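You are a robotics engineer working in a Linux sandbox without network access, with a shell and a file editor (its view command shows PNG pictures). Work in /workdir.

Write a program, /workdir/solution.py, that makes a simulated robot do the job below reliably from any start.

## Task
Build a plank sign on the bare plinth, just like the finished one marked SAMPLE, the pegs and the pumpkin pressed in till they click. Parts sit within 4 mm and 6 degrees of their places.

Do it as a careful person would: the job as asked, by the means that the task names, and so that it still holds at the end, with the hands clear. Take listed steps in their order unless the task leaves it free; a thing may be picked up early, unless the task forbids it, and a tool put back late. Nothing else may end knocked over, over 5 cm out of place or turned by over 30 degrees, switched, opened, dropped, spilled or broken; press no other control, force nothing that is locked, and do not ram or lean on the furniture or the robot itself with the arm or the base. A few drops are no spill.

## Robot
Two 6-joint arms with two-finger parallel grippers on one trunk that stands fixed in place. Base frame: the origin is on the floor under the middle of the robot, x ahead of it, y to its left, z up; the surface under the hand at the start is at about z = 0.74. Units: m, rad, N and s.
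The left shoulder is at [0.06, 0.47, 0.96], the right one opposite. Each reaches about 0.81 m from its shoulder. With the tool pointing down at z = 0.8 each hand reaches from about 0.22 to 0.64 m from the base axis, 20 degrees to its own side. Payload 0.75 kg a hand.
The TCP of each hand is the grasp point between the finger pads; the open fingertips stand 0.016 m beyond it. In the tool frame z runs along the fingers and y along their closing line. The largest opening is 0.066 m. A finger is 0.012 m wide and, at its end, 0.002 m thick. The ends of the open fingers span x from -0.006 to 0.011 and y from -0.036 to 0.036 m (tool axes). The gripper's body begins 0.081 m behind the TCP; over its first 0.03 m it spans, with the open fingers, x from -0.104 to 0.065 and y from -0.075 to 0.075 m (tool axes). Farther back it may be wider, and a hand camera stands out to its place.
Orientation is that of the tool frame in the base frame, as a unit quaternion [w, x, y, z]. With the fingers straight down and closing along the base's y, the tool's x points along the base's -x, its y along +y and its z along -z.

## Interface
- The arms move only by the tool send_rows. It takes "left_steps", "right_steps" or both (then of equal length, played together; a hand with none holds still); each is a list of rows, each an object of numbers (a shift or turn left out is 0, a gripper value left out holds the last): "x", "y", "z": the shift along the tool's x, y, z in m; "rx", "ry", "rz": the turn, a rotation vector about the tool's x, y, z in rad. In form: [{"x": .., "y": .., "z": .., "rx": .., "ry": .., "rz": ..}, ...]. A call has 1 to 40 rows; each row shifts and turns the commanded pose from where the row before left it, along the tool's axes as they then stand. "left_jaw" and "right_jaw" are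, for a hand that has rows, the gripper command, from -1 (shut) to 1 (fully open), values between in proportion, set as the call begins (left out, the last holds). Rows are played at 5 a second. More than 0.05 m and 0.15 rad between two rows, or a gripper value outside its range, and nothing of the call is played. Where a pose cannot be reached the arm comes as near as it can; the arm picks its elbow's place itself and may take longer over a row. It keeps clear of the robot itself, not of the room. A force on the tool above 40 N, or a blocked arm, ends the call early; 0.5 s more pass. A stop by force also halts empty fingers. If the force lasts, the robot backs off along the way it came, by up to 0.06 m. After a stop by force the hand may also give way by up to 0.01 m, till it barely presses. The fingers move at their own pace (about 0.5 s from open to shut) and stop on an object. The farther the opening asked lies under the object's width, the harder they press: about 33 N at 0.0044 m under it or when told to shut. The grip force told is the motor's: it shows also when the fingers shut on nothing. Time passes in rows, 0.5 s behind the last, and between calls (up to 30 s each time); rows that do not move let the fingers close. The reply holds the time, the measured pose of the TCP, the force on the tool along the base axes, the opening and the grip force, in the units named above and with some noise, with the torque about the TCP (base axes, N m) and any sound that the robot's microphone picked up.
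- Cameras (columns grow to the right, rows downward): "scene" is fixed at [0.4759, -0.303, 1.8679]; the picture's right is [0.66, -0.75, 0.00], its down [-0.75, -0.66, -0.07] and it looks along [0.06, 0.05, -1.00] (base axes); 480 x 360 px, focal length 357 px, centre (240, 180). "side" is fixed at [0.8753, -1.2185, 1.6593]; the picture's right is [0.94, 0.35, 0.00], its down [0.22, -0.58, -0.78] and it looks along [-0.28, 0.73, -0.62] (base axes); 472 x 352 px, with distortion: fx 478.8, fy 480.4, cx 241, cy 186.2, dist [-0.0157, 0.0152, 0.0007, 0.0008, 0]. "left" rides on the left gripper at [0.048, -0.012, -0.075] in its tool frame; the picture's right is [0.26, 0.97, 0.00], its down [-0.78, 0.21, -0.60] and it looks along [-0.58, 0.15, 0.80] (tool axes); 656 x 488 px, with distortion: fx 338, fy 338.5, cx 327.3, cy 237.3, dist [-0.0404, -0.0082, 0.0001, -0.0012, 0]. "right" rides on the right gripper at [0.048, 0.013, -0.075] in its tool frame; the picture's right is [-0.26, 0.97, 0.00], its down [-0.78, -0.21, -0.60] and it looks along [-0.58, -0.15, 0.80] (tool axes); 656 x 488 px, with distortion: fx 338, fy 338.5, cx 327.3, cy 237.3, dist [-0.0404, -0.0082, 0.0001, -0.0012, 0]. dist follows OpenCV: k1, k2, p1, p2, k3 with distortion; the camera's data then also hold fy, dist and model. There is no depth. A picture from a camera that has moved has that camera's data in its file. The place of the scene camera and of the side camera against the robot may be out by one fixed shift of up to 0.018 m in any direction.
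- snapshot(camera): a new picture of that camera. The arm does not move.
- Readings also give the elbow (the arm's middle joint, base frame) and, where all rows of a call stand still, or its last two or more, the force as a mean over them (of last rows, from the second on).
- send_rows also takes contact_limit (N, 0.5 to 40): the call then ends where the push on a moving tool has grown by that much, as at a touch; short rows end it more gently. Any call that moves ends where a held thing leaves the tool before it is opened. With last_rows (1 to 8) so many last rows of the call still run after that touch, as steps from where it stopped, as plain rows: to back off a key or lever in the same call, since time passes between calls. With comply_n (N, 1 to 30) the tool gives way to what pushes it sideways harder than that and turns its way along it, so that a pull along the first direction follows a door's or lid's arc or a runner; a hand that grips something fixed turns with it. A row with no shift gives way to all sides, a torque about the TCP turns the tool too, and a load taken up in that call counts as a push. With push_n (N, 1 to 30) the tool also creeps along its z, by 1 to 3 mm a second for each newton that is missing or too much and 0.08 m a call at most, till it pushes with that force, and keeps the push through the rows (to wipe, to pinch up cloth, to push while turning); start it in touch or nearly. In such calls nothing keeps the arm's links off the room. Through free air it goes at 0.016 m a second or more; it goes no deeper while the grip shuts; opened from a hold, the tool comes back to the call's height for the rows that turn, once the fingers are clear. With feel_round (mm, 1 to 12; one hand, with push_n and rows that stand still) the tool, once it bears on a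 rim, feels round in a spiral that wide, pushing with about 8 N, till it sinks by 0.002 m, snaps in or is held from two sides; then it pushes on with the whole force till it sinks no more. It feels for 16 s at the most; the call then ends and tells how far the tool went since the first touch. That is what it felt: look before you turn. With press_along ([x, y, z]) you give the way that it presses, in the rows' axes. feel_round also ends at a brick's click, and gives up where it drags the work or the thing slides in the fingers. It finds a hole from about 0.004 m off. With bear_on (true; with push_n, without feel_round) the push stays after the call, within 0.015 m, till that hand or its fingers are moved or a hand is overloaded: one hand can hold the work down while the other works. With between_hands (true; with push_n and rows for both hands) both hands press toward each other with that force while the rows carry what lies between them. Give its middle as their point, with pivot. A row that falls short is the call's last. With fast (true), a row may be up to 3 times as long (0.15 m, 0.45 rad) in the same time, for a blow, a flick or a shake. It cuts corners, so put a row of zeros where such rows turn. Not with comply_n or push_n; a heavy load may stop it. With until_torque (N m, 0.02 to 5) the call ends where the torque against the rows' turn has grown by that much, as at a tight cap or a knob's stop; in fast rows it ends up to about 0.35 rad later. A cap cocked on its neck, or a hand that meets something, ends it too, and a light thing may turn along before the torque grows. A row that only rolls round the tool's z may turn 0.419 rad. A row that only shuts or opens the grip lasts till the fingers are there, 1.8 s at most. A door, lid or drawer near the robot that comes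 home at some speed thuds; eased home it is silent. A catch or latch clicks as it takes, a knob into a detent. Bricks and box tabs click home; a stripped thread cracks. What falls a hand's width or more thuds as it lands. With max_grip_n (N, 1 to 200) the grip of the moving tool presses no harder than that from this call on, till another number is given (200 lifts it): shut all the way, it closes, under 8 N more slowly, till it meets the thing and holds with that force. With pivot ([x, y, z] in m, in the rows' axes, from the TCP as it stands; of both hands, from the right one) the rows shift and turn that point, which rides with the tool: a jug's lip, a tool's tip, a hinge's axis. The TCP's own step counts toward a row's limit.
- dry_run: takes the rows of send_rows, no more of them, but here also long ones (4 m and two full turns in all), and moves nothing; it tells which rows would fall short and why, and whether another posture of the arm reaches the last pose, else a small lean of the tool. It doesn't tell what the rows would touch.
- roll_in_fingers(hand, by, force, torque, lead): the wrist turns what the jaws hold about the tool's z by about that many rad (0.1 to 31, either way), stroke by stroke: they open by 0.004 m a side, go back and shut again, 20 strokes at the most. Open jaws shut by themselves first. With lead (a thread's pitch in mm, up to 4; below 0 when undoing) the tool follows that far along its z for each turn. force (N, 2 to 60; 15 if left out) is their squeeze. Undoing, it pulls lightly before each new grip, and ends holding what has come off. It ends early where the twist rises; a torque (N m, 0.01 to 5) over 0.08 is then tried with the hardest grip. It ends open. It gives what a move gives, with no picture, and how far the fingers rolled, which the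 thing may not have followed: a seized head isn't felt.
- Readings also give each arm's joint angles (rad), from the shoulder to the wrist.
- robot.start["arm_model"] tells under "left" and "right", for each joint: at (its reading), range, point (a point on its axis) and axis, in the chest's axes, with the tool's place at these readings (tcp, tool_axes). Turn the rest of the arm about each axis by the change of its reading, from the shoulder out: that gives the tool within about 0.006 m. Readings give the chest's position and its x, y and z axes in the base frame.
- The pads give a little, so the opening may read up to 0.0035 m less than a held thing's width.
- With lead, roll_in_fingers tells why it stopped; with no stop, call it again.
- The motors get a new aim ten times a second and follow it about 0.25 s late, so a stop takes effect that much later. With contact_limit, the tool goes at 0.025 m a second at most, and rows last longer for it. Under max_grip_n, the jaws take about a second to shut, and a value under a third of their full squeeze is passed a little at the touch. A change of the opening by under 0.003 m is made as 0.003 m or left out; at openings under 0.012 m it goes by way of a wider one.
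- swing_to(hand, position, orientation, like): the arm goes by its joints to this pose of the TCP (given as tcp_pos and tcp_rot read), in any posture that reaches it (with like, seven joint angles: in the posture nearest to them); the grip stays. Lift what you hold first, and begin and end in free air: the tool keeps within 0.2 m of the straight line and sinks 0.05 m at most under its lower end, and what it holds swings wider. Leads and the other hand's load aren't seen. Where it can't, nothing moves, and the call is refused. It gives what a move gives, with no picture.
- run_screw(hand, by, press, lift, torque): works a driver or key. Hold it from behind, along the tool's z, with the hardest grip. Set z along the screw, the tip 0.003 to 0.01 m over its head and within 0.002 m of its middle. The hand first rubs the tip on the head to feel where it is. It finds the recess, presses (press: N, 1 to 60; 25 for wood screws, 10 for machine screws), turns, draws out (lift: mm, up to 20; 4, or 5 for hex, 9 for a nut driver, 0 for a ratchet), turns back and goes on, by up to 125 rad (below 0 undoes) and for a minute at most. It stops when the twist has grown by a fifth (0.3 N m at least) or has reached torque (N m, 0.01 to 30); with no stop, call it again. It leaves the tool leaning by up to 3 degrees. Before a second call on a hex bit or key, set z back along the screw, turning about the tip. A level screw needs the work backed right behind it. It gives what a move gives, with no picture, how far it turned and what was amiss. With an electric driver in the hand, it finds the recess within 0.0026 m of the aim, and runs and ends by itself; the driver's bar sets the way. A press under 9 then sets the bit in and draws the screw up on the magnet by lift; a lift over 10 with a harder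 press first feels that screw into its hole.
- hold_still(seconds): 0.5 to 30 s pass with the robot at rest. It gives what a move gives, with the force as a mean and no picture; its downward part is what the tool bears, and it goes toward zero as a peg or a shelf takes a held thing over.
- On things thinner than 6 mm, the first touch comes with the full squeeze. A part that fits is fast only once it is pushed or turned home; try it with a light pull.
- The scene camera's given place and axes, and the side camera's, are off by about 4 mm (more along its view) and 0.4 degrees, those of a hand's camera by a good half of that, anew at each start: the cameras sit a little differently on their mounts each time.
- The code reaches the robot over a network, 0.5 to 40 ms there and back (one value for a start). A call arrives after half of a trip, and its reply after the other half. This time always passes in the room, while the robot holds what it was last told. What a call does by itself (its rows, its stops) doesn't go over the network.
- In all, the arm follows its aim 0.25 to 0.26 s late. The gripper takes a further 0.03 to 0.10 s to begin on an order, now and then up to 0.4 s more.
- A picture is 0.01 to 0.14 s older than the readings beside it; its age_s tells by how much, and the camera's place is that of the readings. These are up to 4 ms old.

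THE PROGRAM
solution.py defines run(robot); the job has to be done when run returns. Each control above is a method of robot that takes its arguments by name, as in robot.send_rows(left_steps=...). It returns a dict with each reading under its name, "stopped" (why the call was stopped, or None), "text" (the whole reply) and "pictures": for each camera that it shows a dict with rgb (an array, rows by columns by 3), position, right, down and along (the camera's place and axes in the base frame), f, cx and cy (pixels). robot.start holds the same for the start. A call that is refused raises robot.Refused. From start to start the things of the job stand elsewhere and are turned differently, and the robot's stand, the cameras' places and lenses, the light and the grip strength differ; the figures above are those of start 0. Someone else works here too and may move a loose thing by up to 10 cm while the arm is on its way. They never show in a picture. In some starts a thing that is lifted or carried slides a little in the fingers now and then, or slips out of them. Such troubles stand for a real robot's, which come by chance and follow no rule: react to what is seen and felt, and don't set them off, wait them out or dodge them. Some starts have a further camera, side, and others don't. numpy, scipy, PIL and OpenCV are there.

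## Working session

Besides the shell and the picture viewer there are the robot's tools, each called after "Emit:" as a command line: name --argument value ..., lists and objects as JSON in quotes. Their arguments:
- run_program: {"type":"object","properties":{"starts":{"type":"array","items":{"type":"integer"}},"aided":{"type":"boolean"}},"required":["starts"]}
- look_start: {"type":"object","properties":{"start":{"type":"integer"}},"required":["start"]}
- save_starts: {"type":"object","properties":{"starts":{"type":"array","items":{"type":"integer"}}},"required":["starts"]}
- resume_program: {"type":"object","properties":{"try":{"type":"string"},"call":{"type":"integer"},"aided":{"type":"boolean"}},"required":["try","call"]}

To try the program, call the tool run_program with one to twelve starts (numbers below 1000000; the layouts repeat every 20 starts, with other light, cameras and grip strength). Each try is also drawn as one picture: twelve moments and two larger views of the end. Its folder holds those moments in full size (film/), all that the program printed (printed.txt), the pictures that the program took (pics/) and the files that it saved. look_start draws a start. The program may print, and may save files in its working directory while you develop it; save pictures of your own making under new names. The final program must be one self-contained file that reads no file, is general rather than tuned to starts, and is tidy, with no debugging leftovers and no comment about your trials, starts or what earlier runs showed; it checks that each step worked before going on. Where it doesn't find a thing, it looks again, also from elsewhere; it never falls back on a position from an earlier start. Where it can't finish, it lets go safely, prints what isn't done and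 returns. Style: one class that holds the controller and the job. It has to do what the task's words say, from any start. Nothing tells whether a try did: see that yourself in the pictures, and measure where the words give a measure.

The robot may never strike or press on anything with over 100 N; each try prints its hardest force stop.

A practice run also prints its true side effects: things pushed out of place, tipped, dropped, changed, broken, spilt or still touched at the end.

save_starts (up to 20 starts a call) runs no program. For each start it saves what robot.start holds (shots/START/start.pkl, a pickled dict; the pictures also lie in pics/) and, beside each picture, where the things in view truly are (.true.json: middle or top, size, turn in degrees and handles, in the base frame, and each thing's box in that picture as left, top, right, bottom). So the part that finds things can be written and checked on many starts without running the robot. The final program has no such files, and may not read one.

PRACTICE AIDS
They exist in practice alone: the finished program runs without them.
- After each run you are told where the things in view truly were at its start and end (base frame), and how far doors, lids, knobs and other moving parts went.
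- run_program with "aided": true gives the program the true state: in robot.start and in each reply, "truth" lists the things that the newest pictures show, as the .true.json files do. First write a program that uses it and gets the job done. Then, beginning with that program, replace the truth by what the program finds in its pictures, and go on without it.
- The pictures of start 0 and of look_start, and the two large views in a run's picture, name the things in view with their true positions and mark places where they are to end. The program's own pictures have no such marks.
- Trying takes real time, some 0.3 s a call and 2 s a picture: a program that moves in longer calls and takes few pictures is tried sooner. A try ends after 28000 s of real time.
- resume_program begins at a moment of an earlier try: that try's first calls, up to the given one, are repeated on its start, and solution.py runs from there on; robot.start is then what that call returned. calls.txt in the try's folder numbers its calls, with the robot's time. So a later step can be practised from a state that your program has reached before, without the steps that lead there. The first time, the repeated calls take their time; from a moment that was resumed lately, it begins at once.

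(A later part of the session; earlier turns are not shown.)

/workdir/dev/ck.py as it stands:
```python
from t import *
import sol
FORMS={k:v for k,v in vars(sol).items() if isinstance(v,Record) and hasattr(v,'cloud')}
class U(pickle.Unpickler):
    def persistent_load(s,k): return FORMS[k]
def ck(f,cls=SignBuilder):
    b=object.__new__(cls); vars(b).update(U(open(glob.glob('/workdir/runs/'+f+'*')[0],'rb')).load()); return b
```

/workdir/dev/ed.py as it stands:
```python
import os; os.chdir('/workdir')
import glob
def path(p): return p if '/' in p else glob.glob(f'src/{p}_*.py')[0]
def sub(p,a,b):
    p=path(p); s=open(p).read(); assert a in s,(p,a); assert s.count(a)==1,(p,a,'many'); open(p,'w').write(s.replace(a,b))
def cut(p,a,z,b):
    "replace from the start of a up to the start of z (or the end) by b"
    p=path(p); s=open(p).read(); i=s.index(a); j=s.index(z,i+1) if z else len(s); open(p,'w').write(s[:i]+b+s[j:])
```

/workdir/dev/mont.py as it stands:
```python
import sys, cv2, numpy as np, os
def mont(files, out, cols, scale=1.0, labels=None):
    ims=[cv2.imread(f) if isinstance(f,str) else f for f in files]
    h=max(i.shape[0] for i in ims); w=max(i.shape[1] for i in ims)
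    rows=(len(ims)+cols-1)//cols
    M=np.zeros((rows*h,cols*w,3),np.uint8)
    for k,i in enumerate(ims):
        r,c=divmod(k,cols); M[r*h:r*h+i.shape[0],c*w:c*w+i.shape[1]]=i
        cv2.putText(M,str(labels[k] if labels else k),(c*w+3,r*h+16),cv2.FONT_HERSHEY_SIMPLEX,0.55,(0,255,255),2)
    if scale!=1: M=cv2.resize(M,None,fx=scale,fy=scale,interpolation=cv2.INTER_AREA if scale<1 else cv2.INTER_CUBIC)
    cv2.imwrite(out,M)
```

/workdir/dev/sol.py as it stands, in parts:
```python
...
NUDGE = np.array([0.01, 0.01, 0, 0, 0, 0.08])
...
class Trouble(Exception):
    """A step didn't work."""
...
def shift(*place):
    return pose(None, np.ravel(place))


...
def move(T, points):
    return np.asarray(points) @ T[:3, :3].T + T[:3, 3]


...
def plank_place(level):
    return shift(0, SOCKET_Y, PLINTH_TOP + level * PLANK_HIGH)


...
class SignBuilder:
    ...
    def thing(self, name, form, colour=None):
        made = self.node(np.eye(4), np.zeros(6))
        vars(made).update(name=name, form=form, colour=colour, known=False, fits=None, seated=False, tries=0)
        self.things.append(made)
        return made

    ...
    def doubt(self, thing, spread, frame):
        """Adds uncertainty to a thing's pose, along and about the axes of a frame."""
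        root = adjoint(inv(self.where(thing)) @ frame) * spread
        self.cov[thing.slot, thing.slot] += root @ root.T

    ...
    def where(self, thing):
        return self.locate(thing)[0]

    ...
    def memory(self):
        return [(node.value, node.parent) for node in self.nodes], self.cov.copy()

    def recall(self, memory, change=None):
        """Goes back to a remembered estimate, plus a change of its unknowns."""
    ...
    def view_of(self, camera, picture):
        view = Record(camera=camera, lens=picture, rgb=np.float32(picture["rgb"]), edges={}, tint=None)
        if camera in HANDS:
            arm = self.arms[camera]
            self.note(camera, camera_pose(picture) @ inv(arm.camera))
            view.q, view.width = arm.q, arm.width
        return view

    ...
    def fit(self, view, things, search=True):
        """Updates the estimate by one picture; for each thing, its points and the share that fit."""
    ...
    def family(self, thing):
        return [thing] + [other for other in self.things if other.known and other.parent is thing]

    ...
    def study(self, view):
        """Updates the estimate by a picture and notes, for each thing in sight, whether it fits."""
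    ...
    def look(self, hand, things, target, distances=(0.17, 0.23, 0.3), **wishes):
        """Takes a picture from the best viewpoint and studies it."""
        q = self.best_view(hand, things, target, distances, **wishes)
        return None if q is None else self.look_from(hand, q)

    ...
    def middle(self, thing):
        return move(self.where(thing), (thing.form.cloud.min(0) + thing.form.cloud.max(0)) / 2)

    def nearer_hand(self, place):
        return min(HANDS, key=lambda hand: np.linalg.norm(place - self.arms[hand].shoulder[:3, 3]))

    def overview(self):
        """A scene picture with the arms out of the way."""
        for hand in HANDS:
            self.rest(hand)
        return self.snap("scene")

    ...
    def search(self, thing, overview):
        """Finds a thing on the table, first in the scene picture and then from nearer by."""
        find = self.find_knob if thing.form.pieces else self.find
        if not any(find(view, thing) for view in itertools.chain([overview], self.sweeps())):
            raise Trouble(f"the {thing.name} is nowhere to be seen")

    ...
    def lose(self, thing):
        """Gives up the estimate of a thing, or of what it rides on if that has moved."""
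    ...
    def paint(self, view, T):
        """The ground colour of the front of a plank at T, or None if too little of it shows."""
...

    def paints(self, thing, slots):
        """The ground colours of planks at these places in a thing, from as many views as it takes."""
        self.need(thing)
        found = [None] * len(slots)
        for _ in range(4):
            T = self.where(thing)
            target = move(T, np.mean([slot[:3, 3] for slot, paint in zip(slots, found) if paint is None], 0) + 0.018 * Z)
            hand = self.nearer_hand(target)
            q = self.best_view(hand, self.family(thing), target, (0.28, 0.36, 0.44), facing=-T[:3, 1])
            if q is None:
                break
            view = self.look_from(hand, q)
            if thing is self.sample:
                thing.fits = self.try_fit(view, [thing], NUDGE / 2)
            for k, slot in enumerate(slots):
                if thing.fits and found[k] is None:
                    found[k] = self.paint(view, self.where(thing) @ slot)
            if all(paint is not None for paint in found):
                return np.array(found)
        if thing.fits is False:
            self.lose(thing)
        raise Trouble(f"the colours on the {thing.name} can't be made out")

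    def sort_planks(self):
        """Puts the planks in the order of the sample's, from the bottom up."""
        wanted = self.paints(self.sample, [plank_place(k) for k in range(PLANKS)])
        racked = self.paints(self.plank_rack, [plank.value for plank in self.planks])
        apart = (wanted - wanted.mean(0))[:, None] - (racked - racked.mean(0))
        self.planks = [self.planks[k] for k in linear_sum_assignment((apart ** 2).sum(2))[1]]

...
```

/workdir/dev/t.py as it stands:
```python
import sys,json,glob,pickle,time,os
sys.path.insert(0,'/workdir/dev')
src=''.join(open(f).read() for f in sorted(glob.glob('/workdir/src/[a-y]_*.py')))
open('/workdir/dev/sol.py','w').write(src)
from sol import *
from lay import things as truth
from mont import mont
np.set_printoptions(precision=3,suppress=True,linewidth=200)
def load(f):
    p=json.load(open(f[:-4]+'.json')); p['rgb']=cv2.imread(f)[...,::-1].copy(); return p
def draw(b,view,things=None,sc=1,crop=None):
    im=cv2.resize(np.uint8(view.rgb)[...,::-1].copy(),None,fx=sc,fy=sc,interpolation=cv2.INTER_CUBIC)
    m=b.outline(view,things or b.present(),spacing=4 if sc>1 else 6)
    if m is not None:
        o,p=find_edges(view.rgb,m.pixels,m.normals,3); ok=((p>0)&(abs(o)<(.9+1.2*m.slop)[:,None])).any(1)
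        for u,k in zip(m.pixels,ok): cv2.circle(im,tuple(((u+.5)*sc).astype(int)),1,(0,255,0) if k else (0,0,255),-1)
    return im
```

```bash
cd /workdir; cat src/i_handling.py src/j_job.py src/z_run.py; cat dev/x4.py dev/x2.py dev/build.sh
```

```text
    # ------------------------------------------------------------ taking and leaving

    def take_hold(self, plan):
        """Looks at a thing from just before the grasp, then closes in and shuts the fingers."""
        thing, hand, hold = plan.thing, plan.hand, plan.hold
        expected = self.where(thing) @ plan.way
        self.make_way(hand, self.solve(hand, [expected] + [T @ hold.T for T in plan.poses]))
        self.look_from(hand, self.solve(hand, expected @ hold.back))
        if not thing.fits and not self.confirm(thing, hand):
            self.lose(thing)
        T = self.where(thing) @ plan.way
        if np.linalg.norm(untwist(inv(expected) @ T) * (1, 1, 1, 0.05, 0.05, 0.05)) > 0.012:
            raise Trouble(f"the {thing.name} has shifted")
        self.travel(hand, self.solve(hand, T @ hold.back))
        self.jaws(hand, min(OPENING, hold.width + SPARE))
        for part, within in ((0.45, 0.003), (0, 0.0018)):
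            self.settle(hand, between(T, T @ hold.back, part), hold.pinch, within, tries=3)
        self.jaws(hand, 0)
        if not self.grips(hand, hold):
            self.let_go(hand, hold)
            self.doubt(thing, TUMBLE if thing.form.pieces else NUDGE / 3, shift(self.where(thing)[:3, 3]))
            raise Trouble(f"the grasp missed the {thing.name}")

    def grips(self, hand, hold):
        return abs(self.arms[hand].width - hold.width + 0.002) < 0.003 + 0.13 * hold.width

    def pick(self, plan):
        thing, hand, hold, arm = plan.thing, plan.hand, plan.hold, self.arms[plan.hand]
        if thing.form.pieces:
            self.rename(thing, plan.way @ inv(hold.T))
            plan.way = hold.T
        self.take_hold(plan)
        inside = inv(self.tool(hand)) @ self.where(thing)
        pinch = move(inside @ hold.T, hold.pinch)
        inside = shift(0, -pinch[1], 0) @ turn(swing((inside @ hold.T)[:3, 1], Y), pinch) @ inside
        self.put(thing, self.tool(hand) @ inside, SLIP + thing.form.roll, hand, self.tool(hand) @ shift(pinch))
        arm.held, arm.hold, thing.seated = thing, hold, False
        self.steer(hand, [shift(0, 0, self.lift_of(thing)) @ self.tool(hand)], 0.008)

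    def let_go(self, hand, hold):
        """Opens the fingers and backs off."""
        self.jaws(hand, min(OPENING, hold.width + SPARE))
        self.steer(hand, [self.tool(hand) @ hold.back], 0.01)

    def release(self, thing, T, spread, parent=None):
        """Lets go of a thing, which is expected to come to rest at T."""
        hand, arm = thing.parent, self.arms[thing.parent]
        self.put(thing, T, spread, parent)
        arm.held = None
        self.let_go(hand, arm.hold)

    def posture_for(self, thing, T):
        return self.solve(thing.parent, T @ inv(thing.value))

    def guide(self, thing, poses, step=0.004, force=0, point=(0, 0, 0), tremble=8):
        """Moves a held thing through poses, perhaps pushing down with one of its points."""
        push = (-force * Z, move(thing.value, point)) if force else None
        self.steer(thing.parent, [T @ inv(thing.value) for T in poses], step, tremble, push)

    def align(self, thing, T, point=(0, 0, 0), **how):
        return self.settle(thing.parent, T @ inv(thing.value), move(thing.value, point), **how)

    def miss(self, thing, T, point=(0, 0, 0)):
        """How far a point of a thing is from where it would be at pose T."""
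        return move(self.where(thing), point) - move(T, point)

    def hover(self, thing, task):
        """Carries a held thing to over the easiest goal; that goal, or None."""
        hand = thing.parent
        hold = Record(**{**vars(self.arms[hand].hold), "T": inv(thing.value)})
        _, goal = self.choose_goal(hand, thing, hold, task, self.obstacles(but=[thing]))
        if goal is not None:
            self.travel(hand, self.posture_for(thing, shift(0, 0, task.rise) @ goal))
            self.arms[hand].free_at = self.tool(hand)[2, 3] - 0.005
        return goal

    def lowest(self, thing, goal, height):
        """The pose nearest to a goal to which the hand has room to lower a part from a height."""
        hand = thing.parent
        planes, width = self.obstacles(but=[thing], arm=OTHER[hand]), self.arms[hand].hold.width + SPARE
        for lower in np.r_[np.arange(height, 0.002, -0.003), 0]:
            if self.room(hand, self.posture_for(thing, shift(0, 0, lower) @ goal), planes, width) < 0:
                break
            height = lower
        return shift(0, 0, height) @ goal

    def park(self, thing, way, limit=None):
        """Moves a part off the plinth's way, or to where it can go on from at less than a cost."""
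        task, holds = self.parking(thing, way), None
        if thing.form.pieces:
            self.rename(thing, turn(np.arctan2(*self.where(thing)[2, 1::-1]) * Z))
            holds = rough_grasps(thing.form, self.where(thing))
        task.extra[task.extra > (limit or HOPELESS)] = np.inf
        for _ in range(8):
            plan = self.plan(thing, task, holds)
            if plan is None:
                break
            if limit is None or self.plan(thing, self.task(thing), start=plan.poses[0]):
                self.pick(plan)
                return self.lay_down(thing, task)
            task.extra[np.abs(task.goals - plan.poses[0])[:, :3].max((1, 2)) < 0.05] = np.inf
            task.extra[np.linalg.norm((task.goals - plan.poses[0])[:, :3, 3], axis=1) < 0.07] += 0.5
        raise Blocked(f"the {thing.name} can't be moved to a better place")

    def lay_down(self, thing, task=None):
        """Lays a held part on the table, as a task has it or else in any way that the grasp allows."""
        def tasks():
            if task:
                yield task
            upright = pose(self.where(thing)[:3, :3])
            for rest in (None, shift(0, 0, -move(upright, thing.form.cloud)[:, 2].min()) @ upright):
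                yield self.parking(thing, [self.where(self.plinth)], rest, sink=0.015)

        goal = next((goal for goal in (self.hover(thing, each) for each in tasks()) if goal is not None), None)
        if goal is None:
            raise Trouble(f"there is no place to lay the {thing.name} down")
        low = self.lowest(thing, goal, 0.015)
        self.align(thing, shift(0, 0, 0.008) @ low, within=0.003, tries=2)
        self.guide(thing, [low], force=1, tremble=0)
        self.release(thing, goal, TUMBLE if thing.form.pieces else NUDGE / 3)

    def drag(self, way):
        """Pulls the plinth by a socket's wall along as much of its way as one grasp allows."""
        plan = self.plan_drag(way)
        if plan is None:
            raise Trouble("no hand can pull the plinth")
        hand = plan.hand
        self.take_hold(plan)
        inside = inv(self.tool(hand)) @ self.where(self.plinth)
        self.steer(hand, [T @ inv(inside) for T in plan.poses], 0.01, push=(-1.5 * Z, plan.hold.pinch))
        T = self.tool(hand) @ inside
        self.put(self.plinth, flat(*T[:2, 3], yaw_of(T)), (0.006, 0.006, 0.0002, 0.001, 0.001, 0.06))
        self.let_go(hand, plan.hold)
        if not self.confirm(self.plinth, hand):
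            self.lose(self.plinth)

    # ------------------------------------------------------------ setting parts in

    def watch(self, thing, partners, points, goal, within):
        """Measures points of a held part against the things they go into, with the other hand's camera."""
        hand, view, seen = thing.parent, None, [False] * (1 + len(partners))
        self.doubt(thing, SLIP, self.tool(hand))
        start = self.where(thing)
        avoid = [self.posture_for(thing, T) for T in (start, between(start, goal, 0.5), goal)]

        def drift():
            return np.vstack([self.drift(thing, partner, point)[:2] for partner, point in zip(partners, points)])

        for _ in range(3):
            view = self.look(OTHER[hand], [thing] + partners, move(start, np.mean(points, 0)),
                             avoid=avoid, unlike=view, drift=drift()) or view
            seen = [before or view and other.fits for before, other in zip(seen, [thing] + partners)]
            if all(seen) and self.scatter(drift()) < within:
                break
        for other, fitted in zip(partners, seen[1:]):
            if not fitted and not self.confirm(other, OTHER[hand]):
                self.lose(other)
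        if not seen[0]:
            raise Trouble(f"the {thing.name} can't be made out in the hand")

    def glance(self, thing, base):
        """Measures a held part anew, with the other hand's camera as it stands."""
        self.doubt(thing, (SLIP + thing.form.roll) / 5, self.tool(thing.parent))
        for other in [base] + [self.rail] * 2 * (thing.form is PEG):
            self.doubt(other, NUDGE / 20, self.where(other))
        self.study(self.snap(OTHER[thing.parent]))

    def line_up(self, thing, T, within):
        """Brings a long part to a pose, again if it is seen to have slid in the fingers."""
        for _ in range(3):
            self.align(thing, T, within=within, lever=0.08)
            before = self.where(thing)
            self.glance(thing, self.plinth)
            if thing.fits is False:
                break
            if np.linalg.norm(untwist(inv(before) @ self.where(thing)) * (1, 1, 1, 0.02, 0.1, 0.1)) < 0.0015:
                return
        raise Trouble(f"the {thing.name} doesn't keep still in the hand")

    def tap(self, thing, top, point):
        """Comes down with a point of a held part on where its hole should be, and follows it as it sinks."""
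        def sunk():
            return -self.miss(thing, top, point)[2]

        if thing.form.pieces:
            self.guide(thing, [shift(0, 0, 0.005) @ top, shift(0, 0, -0.006) @ top], 0.002, tremble=0)
            if sunk() > 0.003:
                self.guide(thing, [shift(0, 0, -0.012) @ top], 0.002, tremble=0)
        else:
            self.guide(thing, [shift(0, 0, 0.005) @ top, top], 0.002, tremble=0)
            self.guide(thing, [top], 0.002, 3.5, point, tremble=0)
            if 0.0015 < sunk() < 0.004:
                self.guide(thing, [shift(0, 0, -0.002) @ self.where(thing)], 0.002, 3.5, point, tremble=4)

    def tap_in(self, thing, base, goal, point, depth, enough):
        """Taps a point of a part on its hole till it sinks deep enough, each time nearer to where the hole is seen.

        If that doesn't find the hole, the taps spread round it. Returns the goal where it went in.
        """
        aim, place = np.zeros(3), inv(self.where(base)) @ goal
        self.align(thing, shift(0, 0, depth + 0.008) @ goal, point, within=0.0015, tries=2)
        for count in range(14):
            self.tap(thing, shift(aim + depth * Z) @ goal, point)
            self.glance(thing, base)
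            goal = self.where(base) @ place
            miss = self.miss(thing, goal, point)
            if miss[2] < depth - enough:
                return shift(miss * (0.7, 0.7, 0)) @ goal
            spread = 0.0009 * np.sqrt(max(0, count - 1)) * np.array([np.cos(2.4 * count), np.sin(2.4 * count), 0])
            aim = np.clip(aim - 0.4 * (miss - spread) * (1, 1, 0), -0.005, 0.005)
        raise Trouble(f"the {thing.name} doesn't find its hole")

    def seat_post(self, post, goal):
        place = inv(self.where(self.plinth)) @ goal
        self.watch(post, [self.plinth], [-TENON * Z], goal, 0.0006)
        goal = self.tap_in(post, self.plinth, self.where(self.plinth) @ place, -TENON * Z, TENON, 0.004)
        self.guide(post, [goal], 0.004, 2, -TENON * Z, tremble=4)
        self.guide(post, [goal], tremble=0)
        self.release(post, self.where(self.plinth) @ place, (0.0004, 0.0004, 0.002, 0.01, 0.01, 0.02), self.plinth)

    def bridge(self, goal, x):
        """A goal moved to lie centred between two points, one at x in each post's top."""
        ends = [move(self.where(post), (x, 0, POST_TOP)) for post in self.posts]
        along = (ends[1] - ends[0]) * (1, 1, 0)
        aside = (np.mean(ends, 0) - goal[:3, 3]) * (1, 1, 0)
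        return shift(aside) @ turn(swing(goal[:3, 0], along * np.sign(along @ goal[:3, 0])), goal[:3, 3]) @ goal

    def seat_plank(self, plank, goal):
        """Dips one end into its groove, then the other, and lowers the plank as far as the hand can go."""
        place = inv(self.where(self.plinth)) @ goal
        depth = PLINTH_TOP + POST_TOP - place[2, 3]
        self.watch(plank, self.posts, [-PLANK_HALF * X, PLANK_HALF * X], shift(0, 0, max(0, depth - 0.12)) @ goal, 0.0012)
        goal = self.bridge(self.where(self.plinth) @ place, 0)

        def dipped(end, inset, height):
            return goal @ shift(-end * inset, 0, depth + height) @ turn(0.07 * end * Y, end * PLANK_HALF * X)

        end = min((-1, 1), key=lambda end: strain(self.posture_for(plank, dipped(end, 0, 0.004))))
        self.line_up(plank, dipped(end, 0.0035, 0.006), 0.0015)
        self.guide(plank, [dipped(end, 0.0035, -0.008), dipped(end, -0.002, -0.008),
                           goal @ shift(0.002 * end, 0, depth - 0.012), goal @ shift(0, 0, depth - 0.025)], 0.003)
        if self.miss(plank, goal)[2] > depth - 0.018:
            raise Trouble("the plank missed its grooves")
        self.guide(plank, [self.lowest(plank, goal, depth - 0.025)], 0.008)
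        self.release(plank, goal, (0.001, 0.0005, 0.001, 0.01, 0.005, 0.004), self.plinth)

    def seat_rail(self, rail, goal):
        place = inv(self.where(self.plinth)) @ goal
        self.watch(rail, self.posts, [move(inv(goal), self.middle(post)) * X for post in self.posts], goal, 0.0009)
        goal = self.bridge(self.where(self.plinth) @ place, POST_HOLE)
        self.line_up(rail, shift(0, 0, 0.006) @ goal, 0.001)
        self.guide(rail, [goal], 0.002, tremble=0)
        self.guide(rail, [goal], 0.002, 1, tremble=0)
        self.release(rail, goal, (0.0015, 0.0015, 0.0005, 0.005, 0.003, 0.015), self.plinth)

    def seat_knob(self, thing, goal):
        """Leads a peg's or the pumpkin's tip through each hole on its way, and presses till it clicks."""
        shaft, tip = -thing.form.tip - thing.form.half_height, thing.form.tip * Z
        holes = [(self.plinth, (*PUMPKIN_AT, PLINTH_TOP), shaft)]
        if thing.form is PEG:
            post = min(self.posts, key=lambda post: np.linalg.norm(self.middle(post) - goal[:3, 3]))
            end = np.sign(move(inv(self.where(self.rail)), goal[:3, 3])[0])
            holes = [(self.rail, (end * PEG_X, 0, 0), shaft), (post, (POST_HOLE, 0, POST_TOP), shaft - 2 * RAIL_HALF)]
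        self.watch(thing, [base for base, _, _ in holes], [tip] * len(holes), goal, 0.0007)
        for base, hole, depth in holes:
            goal = shift((move(self.where(base), hole) - goal[:3, 3]) * (1, 1, 0)) @ goal
            goal = self.tap_in(thing, base, goal, tip, depth, 0.0075)
        self.sounds.clear()
        for force in (2, 10, 15, 20, 25):
            self.guide(thing, [goal], 0.003, force, tremble=4)
            height = self.miss(thing, goal)[2]
            if "snap" in self.sounds or abs(height) > 0.008:
                break
        if "snap" not in self.sounds:
            raise Trouble(f"the {thing.name} doesn't click")
        self.guide(thing, [shift(0, 0, min(0, height)) @ goal], 0.003, 3, tremble=0)
        self.release(thing, goal, (0.0005, 0.0005, 0.001, 0.01, 0.01, 0.02), self.plinth)
        if "pop" in self.sounds:
            raise Trouble(f"the {thing.name} came out again")

    # ------------------------------------------------------------ the job

    def attempt(self, step, *things):
        """Tries a step; whether it worked."""
        try:
            step(*things)
        except (Trouble, self.robot.Refused) as trouble:
            self.trouble = trouble
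            return False
        return True

    def persist(self, step, *things, tries=4):
        """Tries a step till it works, recovering in between."""
        for _ in range(tries):
            if self.attempt(step, *things):
                return
            trouble = self.trouble
            for hand in HANDS:
                self.attempt(self.recover, hand)
            if isinstance(trouble, Blocked):
                break
        raise trouble

    def recover(self, hand):
        """Makes sure of an arm's aim, draws its load out of the work and lays down what has slipped."""
        arm = self.arms[hand]
        if not arm.anchored:
            self.anchor(hand)
        if arm.held and arm.width < 0.003:
            self.attempt(self.lose, arm.held)
        if arm.held:
            slipped, below = not self.grips(hand, arm.hold), arm.free_at - self.tool(hand)[2, 3]
            arm.hold = Record(**{**vars(arm.hold), "width": arm.width + 0.002})
            if below > 0:
                self.steer(hand, [shift(0, 0, below + 0.005) @ self.tool(hand)], 0.003)
            if slipped:
                self.lay_down(arm.held)
        elif self.reading[hand + "_gripper_force"] > 10:
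            self.jaws(hand, min(OPENING, arm.width + SPARE))

    def draw_near(self):
        """Clears a way and pulls the plinth to where both hands can work on it."""
        self.empty_hands()
        for _ in range(5):
            self.need(self.plinth, self.post_rack, self.plank_rack, self.rail)
            self.attempt(self.need, self.pumpkin, *self.pegs)
            way = self.plinth_way()
            if len(way) == 1:
                return
            states = np.array([(*T[:2, 3], yaw_of(T)) for T in way])
            for thing in sorted(self.loose(), key=lambda thing: not thing.form.pieces):
                if self.clearance(self.placed([thing]), PLINTH, np.eye(4), states).min() < 0.015:
                    self.park(thing, way)
            self.drag(way)

    def empty_hands(self, but=None):
        for arm in self.arms.values():
            if arm.held and arm.held is not but:
                self.lay_down(arm.held)

    def fetch(self, thing):
        """Takes up a part so that it can go into the sign, by way of a better place if need be."""
        for moves in range(3):
            self.need(self.plinth, thing.parent, thing)
            plan = self.plan(thing, self.task(thing))
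            if plan and (plan.cost < 4 + 2 * moves or thing.parent is not None or moves == 2):
                return self.pick(plan)
            if thing.parent is not None:
                break
            try:
                self.park(thing, [self.where(self.plinth)], min(BLOCKED, plan.cost + 1) if plan else BLOCKED)
            except Blocked:
                if plan is None:
                    raise
                return self.pick(self.plan(thing, self.task(thing)) or plan)
        raise Blocked(f"no hand can set the {thing.name} in")

    def mount(self, thing):
        """Fetches a part, sets it into the sign and checks it."""
        thing.tries += 1
        self.empty_hands(but=None if thing.tries % 3 == 0 else thing)
        if thing.parent not in HANDS:
            self.fetch(thing)
        self.need(self.plinth)
        hand, goal = thing.parent, self.hover(thing, self.task(thing))
        if goal is None:
            self.empty_hands()
            raise Trouble(f"the {thing.name} can't be set in the way it is held")
        seat = {"post": self.seat_post, "plank": self.seat_plank, "rail": self.seat_rail}.get(thing.name, self.seat_knob)
        seat(thing, goal)
        self.study(self.snap(OTHER[hand]))
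        if not thing.fits and not self.confirm(thing, OTHER[hand]):
            self.lose(thing)
        if not self.in_place(thing):
            raise Trouble(f"the {thing.name} is not in its place")
        thing.seated = True

    def in_place(self, thing):
        """Whether a part is measured to sit well within what the task allows."""
        T, middle = self.where(thing), move(inv(self.where(thing)), self.middle(thing))
        return any(np.linalg.norm(move(T, middle) - move(goal, middle)) < 0.0035 and
                   np.linalg.norm(untwist(inv(goal) @ T)[3:] * (1, 1, not thing.form.pieces)) < 0.09
                   for goal in self.task(thing).goals)

    def order_posts(self):
        """Gives each post the socket that suits it; the posts, the one that goes farther first."""
        def cost(posts):
            self.posts = posts
            plans = [self.plan(post, self.task(post)) for post in posts]
            return sum(plan.cost if plan else HOPELESS for plan in plans)

        self.posts = min(self.posts[:], self.posts[::-1], key=cost)
        shoulder = self.arms[self.nearer_hand(self.middle(self.post_rack))].shoulder
        return sorted(self.posts, key=lambda post: -np.linalg.norm((self.task(post).goals[0] - shoulder)[:3, 3]))

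    def build(self):
        self.survey()
        self.attempt(lambda: self.persist(self.draw_near, tries=5))
        self.need(self.plinth)
        pumpkin = [self.pumpkin]
        for thing in pumpkin + self.order_posts() + pumpkin + self.planks + [self.rail] + self.pegs + pumpkin:
            if not thing.seated and not self.attempt(lambda: self.persist(self.mount, thing, tries=5)):
                if not thing.form.pieces:
                    raise self.trouble

    def run(self):
        """Does the job, leaves the hands clear and tells what isn't done."""
        self.attempt(self.build)
        trouble = self.trouble
        self.attempt(self.empty_hands)
        for hand in HANDS:
            self.attempt(self.persist, self.rest, hand)
        undone = [thing.name for thing in self.posts + self.planks + [self.rail] + self.pegs + [self.pumpkin] if not thing.seated]
        print(f"Not set in: {', '.join(undone)} ({trouble})." if undone else "The sign is built.")


def run(robot):
    SignBuilder(robot).run()

FILM = False
def body(b):
    b.survey(); b.persist(b.draw_near)
    for thing in b.order_posts() + [b.rail] + b.pegs + [b.pumpkin]:
        b.attempt(lambda: b.persist(b.mount, thing, tries=3))
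    b.true_sign()
def run(robot):
    guarded(robot, body)

FILM = True
def run(robot):
    guarded(robot, lambda b: b.run())
#!/bin/bash
# build.sh [experiment.py] -> solution.py (debug build); without argument the final build
cd /workdir
if [ -n "$1" ]; then cat src/[a-y]_*.py dev/dbg.py "$1" > solution.py; else cat src/[a-z]_*.py > solution.py; fi
python -c "import ast;ast.parse(open('/workdir/solution.py').read())" && wc -l solution.py
```

```bash
cd /workdir; cat dev/t5.py; cat dev/dbg.py; ls runs | tail -6; ls runs/036*/ | head -60
```

```text
from ck import *
ims=[]
for run in ('036_start41','036_start49'):
    b=ck(run+'/ck_*_end'); f=sorted(glob.glob(f'/workdir/runs/{run}/pics/*left.png'))[-1]
    v=b.view_of('left',load(f)); s=b.sample; s.known=True
    for k in range(3):
        b.doubt(s,NUDGE/2,shift(b.where(s)[:3,3])); print(b.fit(v,[s]),b.where(s)[:3,3],np.degrees(yaw_of(b.where(s))))
    ims.append(draw(b,v,[s]))
cv2.imwrite('/workdir/dev/a.png',np.hstack(ims))


# ================================================================ development only
import time as _time, pickle as _pickle, io as _io, traceback as _tb, os as _os
np.set_printoptions(precision=3, suppress=True, linewidth=200)
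_FORMS = {k: v for k, v in list(globals().items()) if isinstance(v, Record) and hasattr(v, 'cloud')}
_LOG = []


def L(*a):
    _LOG.append(' '.join(('%.3f' % x) if isinstance(x, (float, np.floating)) else str(x) for x in a))


class _P(_pickle.Pickler):
    def persistent_id(self, o):
        if isinstance(o, Record):
            return next((k for k, v in _FORMS.items() if v is o), None)


class _U(_pickle.Unpickler):
    def persistent_load(self, k):
        return _FORMS[k]


class Spy:
    def __init__(s, robot):
        s.r, s.start, s.Refused, s.n, s.truth, s.t = robot, robot.start, robot.Refused, 0, {}, 0

    def __getattr__(s, name):
        def call(**k):
            s.n += 1
            r = getattr(s.r, name)(**k)
            s.t = r.get('time_s', s.t)
            if r.get('truth'): s.truth = r['truth']
            if r.get('stopped'): L('   STOP', s.n, r['stopped'])
            if r.get('heard'): L('   HEARD', s.n, r['heard'])
            return r
        return call


def mm(v): return np.round(np.asarray(v) * 1e3, 1)
def err(A, B):
    d = untwist(inv(A) @ B); return '%s mm %s deg' % (mm(d[:3]), np.round(np.degrees(d[3:]), 1))


class Debug(SignBuilder):
    def __init__(self, robot, state=None):
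        if state is None:
            super().__init__(Spy(robot))
        else:
            self.robot = Spy(robot); d = _U(open(state, 'rb')).load(); self.robot.n = d.pop('_n'); vars(self).update(d)
            self.take_in(robot.start)
            for a in self.arms.values():
                for k, v in dict(bias=np.zeros(6), give=np.zeros(6), gain=.9).items(): vars(a).setdefault(k, v)

    def save(self, name):
        d = {k: v for k, v in vars(self).items() if k not in ('robot', 'last')}; d['trouble'] = None; d['_n'] = self.robot.n
        d['reading'] = {k: v for k, v in d['reading'].items() if k != 'pictures'}
        with open('ck_%03d_%s.pkl' % (self.robot.n, name), 'wb') as f: _P(f).dump(d)

    def draw(self, view, things=None):
        im = np.uint8(view.rgb)[..., ::-1].copy(); m = self.outline(view, things or self.present(), spacing=6)
        if m is not None:
            o, p = find_edges(view.rgb, m.pixels, m.normals, 3); ok = ((p > 0) & (abs(o) < (.9 + 1.2 * m.slop)[:, None])).any(1)
            for u, k in zip(m.pixels, ok): cv2.circle(im, tuple((u + .5).astype(int)), 1, (0, 255, 0) if k else (0, 0, 255), -1)
        cv2.imwrite('v%03d_%s.jpg' % (self.robot.n, view.camera), im)

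    def study(self, view):
        C = self.eye(view)[0]
        if view.camera != 'scene' and KEEP: self.save('pre'); _pickle.dump((view.camera, view.lens), open('pic_%03d.pkl' % self.robot.n, 'wb'))
        super().study(view)
        d = untwist(inv(C) @ self.eye(view)[0])
        L('  see', self.robot.n, view.camera, 'd %.1fmm %.1fdeg' % (np.linalg.norm(d[:3]) * 1e3, np.degrees(np.linalg.norm(d[3:]))),
          'ok:', sum(t.fits is True for t in self.present()), 'bad:', [t.name for t in self.present() if t.fits is False])
        self.draw(view)
        return view


    def attempt(self, step, *things):
        r = super().attempt(step, *things)
        if not r and self.trouble is not getattr(self, 'last', 0):
            self.last = self.trouble; TROUBLES.append('%d:%s' % (self.robot.n, str(self.trouble)[:70]))
            L('!!', self.robot.n, self.trouble, '@', '>'.join(f.name for f in _tb.extract_tb(self.trouble.__traceback__) if f.name not in ('f', 'attempt')))
        return r

    def state(self, hand):
        a = self.arms[hand]
        return 'F', np.round(self.reading[hand + '_force']).astype(int), 'lead', np.round(mm(a.sent - a.q - friction(a.q)[0] - a.bias)).astype(int), 'w %.1f' % (a.width * 1e3)

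    def guide(self, thing, poses, step=0.004, force=0, point=(0, 0, 0), **k):
        r = super().guide(thing, poses, step, force, point, **k)
        R = self.where(self.plinth)[:3, :3]
        L('  guide', self.robot.n, 'f', force, 'miss', mm(self.miss(thing, poses[-1], point) @ R),
          'rot', np.round(np.degrees(untwist(self.where(thing) @ inv(poses[-1]))[3:] @ R), 1), *self.state(thing.parent))
        if FILM and force < 5 and thing.name in ("plank", "rail"): self.draw(self.snap(OTHER[thing.parent]))
        return r

    def settle(self, hand, T, *a, **k):
        n = self.robot.n; r = super().settle(hand, T, *a, **k)
        L('  settle', self.robot.n, 'tries', self.robot.n - n, 'left %.1f' % (r * 1e3))
        return r

    def jaws(self, hand, width):
        super().jaws(hand, width)
        if width == 0: L('  shut', self.robot.n, 'w %.1f' % (self.arms[hand].width * 1e3), 'grip', self.reading[hand + '_gripper_force'])

    def watch(self, thing, partners, points, goal, within):
        before = thing.value
        try: super().watch(thing, partners, points, goal, within)
        finally: L('  watch', self.robot.n, 'in hand', err(before, thing.value), 'scatter', [float(mm(self.scatter(self.drift(thing, p, x)[:2]))) for p, x in zip(partners, points)])

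    def take_hold(self, plan):
        h = plan.hold
        L('  hold', plan.hand, 'cost %.1f' % getattr(plan, 'cost', 0), 'at', mm(move(h.T, h.pinch)), 'z', np.round(h.T[:3, 2], 2), 'y', np.round(h.T[:3, 1], 2), 'skew %.0f' % np.degrees(np.arcsin(abs((self.where(plan.thing) @ plan.way)[2, 1]))))
        super().take_hold(plan)
        if FILM: self.draw(self.snap(plan.hand))

    def mount(self, thing):
        L('> mount', thing.name, '@%d t=%.0f' % (self.robot.n, self.robot.t)); self.save('mount_' + thing.name)
        super().mount(thing)
        self.true_sign([thing])

    def true_sign(self, things=None):
        T = self.robot.truth; T = T.get('things', []) if isinstance(T, dict) else T
        P = [t for t in T if 'bare' in t['name']]
        for thing in things or []:
            L('  est', thing.name, thing.fits, err(self.nearest_goal(thing), self.where(thing)))
        if P:
            P = flat(*P[0]['centre'][:2], np.radians(P[0]['yaw']))
            for t in T:
                c = move(inv(P), t['centre'])
                if abs(c[0]) < .14 and abs(c[1]) < .06 and 'bare' not in t['name'] and (things is None or min(np.linalg.norm(self.middle(x) - t['centre']) for x in things) < .025):
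                    L('  true', t['name'], np.round(mm(c)), round(np.degrees(wrap(np.radians(t['yaw']) - yaw_of(P)))), t['tilt'])

    def nearest_goal(self, thing):
        W = self.where(thing)
        return min(self.task(thing).goals, key=lambda G: np.linalg.norm((G - W) * (.05, .05, .05, 1)))


KEEP = FILM = False
TROUBLES = []


def traced(name, show=None):
    def f(self, *a, **k):
        t0, n0 = _time.process_time(), self.robot.n
        names = [getattr(x, 'name', x) for x in a if isinstance(x, str) or hasattr(x, 'name')]
        L('>', name, *names, '@%d t=%.0f' % (n0, self.robot.t))
        if name in CHECKPOINTS: self.save(name)
        try:
            r = getattr(SignBuilder, name)(self, *a, **k)
        except Exception as e:
            L('!', name, repr(e)); raise
        if show: L('<', name, show(self, r, *a), 'cpu %.1f' % (_time.process_time() - t0))
        return r
    if hasattr(SignBuilder, name): setattr(Debug, name, f)


CHECKPOINTS = ('drag', 'draw_near')
for _n in ('survey', 'search', 'sort_planks', 'find_groove', 'draw_near', 'drag', 'park', 'pick', 'recover', 'release'):
    traced(_n)
traced('find', lambda s, r, v, t, *a: (r, s.where(t)[:3, 3], round(np.degrees(yaw_of(s.where(t))))))
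traced('fit_knob', lambda s, r, v, t, *a: (r, s.where(t)[:3, 3], s.where(t)[:3, 2]))


def guarded(robot, body, state=None):
    t0 = _time.time(); b = Debug(robot, state)
    try:
        body(b)
    except Exception:
        L(' > '.join(f.name for f in _tb.extract_tb(__import__('sys').exc_info()[2])[2:]), _tb.format_exc().split('\n')[-4:]); print(_tb.format_exc().split('\n')[-2][:200])
    b.save('end'); print(TROUBLES[:12])
    print('calls', b.robot.n, 'sim %.0f real %.0f cpu %.0f' % (b.robot.t, _time.time() - t0, _time.process_time()))
    open('log.txt', 'w').write('\n'.join(_LOG) + '\n')
033_start26
034_start26
035_start24
035_start26
036_start41
036_start49
runs/036_start41/:
calls.txt
ck_042_end.pkl
film
film.png
log.txt
pics
printed.txt
solution.py
v005_left.jpg
v005_right.jpg
v007_left.jpg
v009_left.jpg
v011_left.jpg
v013_left.jpg
v015_left.jpg
v016_left.jpg
v017_left.jpg
v018_left.jpg
v022_left.jpg
v024_left.jpg
v026_left.jpg
v030_left.jpg
v032_left.jpg
v034_left.jpg
v038_left.jpg
v040_left.jpg
v042_left.jpg

runs/036_start49/:
calls.txt
ck_042_end.pkl
film
film.png
log.txt
pics
printed.txt
solution.py
v005_left.jpg
v005_right.jpg
v007_left.jpg
v009_left.jpg
v011_left.jpg
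v013_left.jpg
v015_left.jpg
v016_left.jpg
v017_left.jpg
v018_left.jpg
v022_left.jpg
v024_left.jpg
v026_left.jpg
v030_left.jpg
v032_left.jpg
v034_left.jpg
v038_left.jpg
v040_left.jpg
v042_left.jpg
```

```bash
cd /workdir/dev; cat > /tmp/e.py <<'EOF'
from ed import *
cut('g', '    def paints(self, thing, slots):', '    def sort_planks(self):', '''    def sight_sample(self, view):
        """Fits the sample, of which there is only a rough model, to a picture; whether that worked."""
        before = self.memory()
        for spread in (NUDGE, NUDGE / 3, NUDGE / 6):
            self.doubt(self.sample, spread, shift(self.middle(self.sample)))
            count, share = self.fit(view, [self.sample])
        if count[0] < 25 or share[0] < 0.55:
            self.recall(before)
            return False
        return True

    def paints(self, thing, slots):
        """The ground colours of planks at these places in a thing, from as many views as it takes."""
        if not thing.known:
            self.search(thing, self.overview())
        found, view = [None] * len(slots), None
        for _ in range(5):
            T = self.where(thing)
            target = move(T, np.mean([slot[:3, 3] for slot, paint in zip(slots, found) if paint is None], 0) + 0.018 * Z)
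            hand = self.nearer_hand(target)
            view = self.look(hand, self.family(thing), target, (0.3, 0.38, 0.46), facing=-T[:3, 1],
                             unlike=None if thing.fits else view)
            if view and thing is self.sample:
                thing.fits = self.sight_sample(view)
            for k, slot in enumerate(slots):
                if view and thing.fits and found[k] is None:
                    found[k] = self.paint(view, self.where(thing) @ slot)
            if all(paint is not None for paint in found):
                return np.array(found)
        if thing.fits is False:
            self.lose(thing)
        raise Trouble(f"the colours on the {thing.name} can't be made out")

''')
EOF
cp /tmp/e.py e_.py; python e_.py; python t.py; cat ck.py; grep -n "sample" ../runs/036_start41/log.txt | head; cat > t5.py <<'EOF'
from ck import *
ims=[]
for run in ('036_start41','036_start49'):
  for k in (-1,-4):
    b=ck(run+'/ck_*_end'); f=sorted(glob.glob(f'/workdir/runs/{run}/pics/*left.png'))[k]
    v=b.view_of('left',load(f)); s=b.sample; s.known=True
    b.study(v)
    print(b.where(s)[:3,3], b.sight_sample(v), b.fit(v,[s]), b.where(s)[:3,3], [b.paint(v,b.where(s)@plank_place(k)) for k in range(5)])
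    ims.append(cv2.resize(draw(b,v,[s]),None,fx=.7,fy=.7))
cv2.imwrite('/workdir/dev/a.png',np.vstack([np.hstack(ims[:2]),np.hstack(ims[2:])]))
EOF
python t5.py
```

```text
from t import *
import sol
FORMS={k:v for k,v in vars(sol).items() if isinstance(v,Record) and hasattr(v,'cloud')}
class U(pickle.Unpickler):
    def persistent_load(s,k): return FORMS[k]
def ck(f,cls=SignBuilder):
    b=object.__new__(cls); vars(b).update(U(open(glob.glob('/workdir/runs/'+f+'*')[0],'rb')).load()); return b
2:> find sample @5 t=11
20:  see 16 left d 0.1mm 0.0deg ok: 3 bad: ['sample']
21:  see 17 left d 0.1mm 0.0deg ok: 3 bad: ['sample']
22:  see 18 left d 0.1mm 0.0deg ok: 3 bad: ['sample']
23:! sort_planks Trouble('the sample is not where it should be')
24:!! 18 the sample is not where it should be @ sort_planks>paints>lose
28:> search sample @20 t=51
29:> find sample @20 t=51
31:  see 22 left d 0.0mm 0.0deg ok: 0 bad: ['sample']
32:  see 24 left d 0.0mm 0.0deg ok: 0 bad: ['sample']
[0.815 0.279 0.74 ] True (array([274]), array([0.832])) [0.81  0.282 0.74 ] [array([ 0.435, -0.486,  1.455], dtype=float32), array([1.625, 0.017, 1.487], dtype=float32), array([0.229, 0.046, 1.788], dtype=float32), array([1.158, 0.739, 1.437], dtype=float32), array([ 1.315, -0.731,  1.579], dtype=float32)]
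[0.815 0.279 0.74 ] True (array([284]), array([0.799])) [0.809 0.281 0.74 ] [array([ 0.419, -0.506,  1.411], dtype=float32), array([1.603, 0.021, 1.483], dtype=float32), array([0.255, 0.059, 1.792], dtype=float32), array([1.125, 0.752, 1.447], dtype=float32), array([ 1.307, -0.692,  1.573], dtype=float32)]
[0.886 0.157 0.74 ] True (array([350]), array([0.831])) [0.877 0.155 0.74 ] [array([ 0.398, -0.474,  1.455], dtype=float32), array([1.493, 0.046, 1.515], dtype=float32), array([0.235, 0.048, 1.77 ], dtype=float32), array([1.004, 0.711, 1.415], dtype=float32), array([ 1.257, -0.682,  1.513], dtype=float32)]
[0.886 0.157 0.74 ] True (array([351]), array([0.829])) [0.877 0.155 0.74 ] [array([ 0.396, -0.466,  1.407], dtype=float32), array([1.457, 0.073, 1.485], dtype=float32), array([0.235, 0.036, 1.769], dtype=float32), array([1.   , 0.714, 1.416], dtype=float32), array([ 1.251, -0.662,  1.513], dtype=float32)]
```

```bash
cd /workdir; dev/build.sh dev/x4.py; cat dev/mockall.sh; cut -c1-200 dev/o1.txt dev/o2.txt | tail -30
```

```text
2286 solution.py
#!/bin/bash
cd /workdir; export OMP_NUM_THREADS=1 OPENBLAS_NUM_THREADS=1; python dev/t.py
python dev/mock.py $1 0 1 2 3 4 5 6 7 8 9 > dev/o1.txt 2>&1 & sleep 1
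python dev/mock.py $1 10 11 12 13 14 15 16 17 18 19 > dev/o2.txt 2>&1; wait; cat dev/o1.txt dev/o2.txt
0 ok cpu 116 sim 603 snaps 56 | PARK pegg r c2.0 t84 ->0.27,-0.18 | PARK rail r c2.5 t0 ->0.36,-0.45 | DRAG 20 ->0.35 -0.03 152 plih r c0.0 t10 | pumn r c1.4 t50 | post r c0.7 t45 | post r c0.7 t15 | 
1 ok cpu 122 sim 652 snaps 56 | PARK rail l c1.6 t0 ->0.45,0.48 | DRAG 17 ->0.34 0.00 -1 plih r c0.0 t20 | DRAG 5 ->0.34 0.00 -1 plih l c0.0 t0 | | PARK pumn r c3.8 t84 ->0.51,-0.54 pumn r c1.3 t50 | 
2 ok cpu 92 sim 631 snaps 57 | PARK pumn l c2.2 t69 ->0.30,0.27 | PARK pegg r c1.6 t84 ->0.51,-0.45 | PARK rail l c1.9 t0 ->0.45,0.54 | DRAG 20 ->0.35 0.03 25 plih l c0.0 t0 | DRAG 3 ->0.35 0.05 22 pl
3 ok cpu 75 sim 578 snaps 53 | PARK pegg r c2.2 t84 ->0.30,-0.24 | PARK rail r c3.8 t30 ->0.66,-0.45 | DRAG 24 ->0.35 -0.09 -40 plih r c0.0 t10 | pumn r c3.3 t70 cl-20 | post r c0.7 t0 | post r c0.7 t
10 ok cpu 124 sim 619 snaps 56 | PARK pumn r c2.5 t54 ->0.30,-0.42 | DRAG 30 ->0.27 0.05 90 plih r c0.0 t10 | DRAG 6 ->0.27 0.02 93 plih l c0.0 t0 | | PARK pumn r c2.2 t54 ->0.30,-0.51 pumn r c2.4 t50
11 ok cpu 121 sim 640 snaps 55 | PARK rail l c0.8 t0 ->0.51,0.42 | DRAG 15 ->0.28 0.04 87 plih r c0.0 t10 | | PARK pumn r c1.8 t84 ->0.45,-0.18 pumn r c1.6 t50 | post r c0.9 t30 | post r c1.0 t15 | pl
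12 FAIL no hand can set the plank in @attempt><lambda>>persist>attempt>mount>fetch cpu 23 sim 279 snaps 23 | PARK pegg r c1.9 t84 ->0.27,-0.06 | PARK rail r c3.3 t30 ->0.30,-0.42 | DRAG 15 ->0.48 -0.2
13 ok cpu 86 sim 634 snaps 55 | PARK pegg l c2.5 t99 ->0.54,0.51 | PARK rail l c1.8 t15 ->0.36,0.51 | DRAG 21 ->0.27 0.05 86 plih l c0.0 t0 | pumn r c1.6 t50 | post r c1.0 t30 | post r c1.2 t30 | plak
```

Emit:
run_program --starts '[41,49]' --aided true

```text
start 41: the program ran to its end; ended at 1024 s after 380 calls; force stops 0; side effects: ps pumpkin is still touched; picture: runs/037_start41/film.png
truly, at the start (base frame, m): bare sign plinth middle [0.584, -0.041, 0.753], turned -1.0 degrees; grooved post middle [0.421, -0.238, 0.856], turned -172.0 degrees; grooved post middle [0.434, -0.327, 0.856], turned -82.0 degrees; green plank middle [0.475, 0.261, 0.764], turned -88.0 degrees; orange plank middle [0.579, 0.265, 0.764], turned -88.0 degrees; white plank middle [0.371, 0.256, 0.764], turned -88.0 degrees; red plank middle [0.527, 0.263, 0.764], turned -88.0 degrees; yellow plank middle [0.423, 0.259, 0.764], turned -88.0 degrees; sign cap rail middle [0.364, 0.004, 0.748], turned -72.0 degrees; cream pumpkin peg middle [0.539, -0.467, 0.754], turned -149.0 degrees; cream pumpkin peg middle [0.305, -0.369, 0.774], turned 99.0 degrees; orange wooden pumpkin middle [0.271, -0.313, 0.762], turned -38.0 degrees; post and peg rack middle [0.378, -0.289, 0.758], turned -82.0 degrees; plank rack middle [0.475, 0.261, 0.746], turned -88.0 degrees
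truly, at the end (base frame, m): bare sign plinth middle [0.352, 0.013, 0.753], turned 0.0 degrees; grooved post middle [0.37, -0.013, 0.779], turned -119.0 degrees; grooved post middle [0.452, 0.034, 0.846], turned 179.0 degrees; green plank middle [0.475, 0.261, 0.764], turned -88.0 degrees; orange plank middle [0.579, 0.265, 0.764], turned -88.0 degrees; white plank middle [0.371, 0.256, 0.764], turned -88.0 degrees; red plank middle [0.527, 0.263, 0.764], turned -88.0 degrees; yellow plank middle [0.423, 0.259, 0.764], turned -88.0 degrees; sign cap rail middle [0.562, -0.193, 0.756], turned -44.0 degrees; cream pumpkin peg middle [0.55, -0.497, 0.752], turned -24.0 degrees; cream pumpkin peg middle [0.632, -0.27, 0.755], turned 136.0 degrees; orange wooden pumpkin middle [0.436, -0.013, 0.833], turned -150.0 degrees; plank rack middle [0.475, 0.261, 0.746], turned -88.0 degrees; post and peg rack middle [0.378, -0.289, 0.758], turned -82.0 degrees
['147:the left arm was stopped: stopped in row 6 (left hand): the held thing', '148:the rail is not where it should be', "228:the peg doesn't find its hole", "236:the peg can't be set in the way it is held", '247:the grasp missed the peg', '268:the rail is not where it should be', '278:the rail is not where it should be', '303:the rail is not where it should be', '329:the pumpkin has shifted', '333:the pumpkin has shifted', "379:the pumpkin doesn't find its hole"]
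calls 380 sim 1024 real 1464 cpu 161

start 49: the program ran to its end; ended at 768 s after 283 calls; force stops 3, the hardest at 44 N; side effects: ps peg is still touched; picture: runs/037_start49/film.png
truly, at the start (base frame, m): bare sign plinth middle [0.627, -0.101, 0.753], turned 91.0 degrees; grooved post middle [0.617, -0.313, 0.856], turned 178.0 degrees; grooved post middle [0.614, -0.403, 0.856], turned -92.0 degrees; green plank middle [0.539, 0.232, 0.764], turned -76.0 degrees; orange plank middle [0.64, 0.258, 0.764], turned -76.0 degrees; white plank middle [0.439, 0.207, 0.764], turned -76.0 degrees; red plank middle [0.59, 0.245, 0.764], turned -76.0 degrees; yellow plank middle [0.489, 0.22, 0.764], turned -76.0 degrees; sign cap rail middle [0.295, -0.19, 0.748], turned 74.0 degrees; cream pumpkin peg middle [0.389, -0.153, 0.754], turned -166.0 degrees; cream pumpkin peg middle [0.5, -0.458, 0.774], turned -56.0 degrees; orange wooden pumpkin middle [0.5, -0.207, 0.762], turned 48.0 degrees; plank rack middle [0.539, 0.232, 0.746], turned -76.0 degrees; post and peg rack middle [0.565, -0.356, 0.758], turned -92.0 degrees
truly, at the end (base frame, m): bare sign plinth middle [0.38, -0.022, 0.753], turned -10.0 degrees; grooved post middle [0.483, -0.018, 0.846], turned 170.0 degrees; grooved post middle [0.247, -0.141, 0.753], turned 52.0 degrees; green plank middle [0.539, 0.232, 0.764], turned -76.0 degrees; orange plank middle [0.64, 0.258, 0.764], turned -76.0 degrees; white plank middle [0.439, 0.207, 0.764], turned -76.0 degrees; red plank middle [0.59, 0.245, 0.764], turned -76.0 degrees; yellow plank middle [0.489, 0.22, 0.764], turned -76.0 degrees; sign cap rail middle [0.471, -0.248, 0.748], turned -171.0 degrees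; cream pumpkin peg middle [0.362, -0.206, 0.796], turned -26.0 degrees; cream pumpkin peg middle [0.371, -0.259, 0.77], turned -7.0 degrees; orange wooden pumpkin middle [0.52, -0.188, 0.763], turned 48.0 degrees; post and peg rack middle [0.612, -0.386, 0.758], turned -118.0 degrees
["192:the peg doesn't find its hole", '204:the rail is not where it should be', '217:the peg is not where it should be', '234:the rail is not where it should be', '241:the rail is not where it should be', '268:the rail is not where it should be', '271:the right arm was stopped: stopped in row 4 (right hand): the force on', '276:the right arm was stopped: stopped in row 3 (right hand): the force on', '281:the right arm was stopped: stopped in row 4 (right hand): the force on']
calls 283 sim 768 real 1215 cpu 141
```

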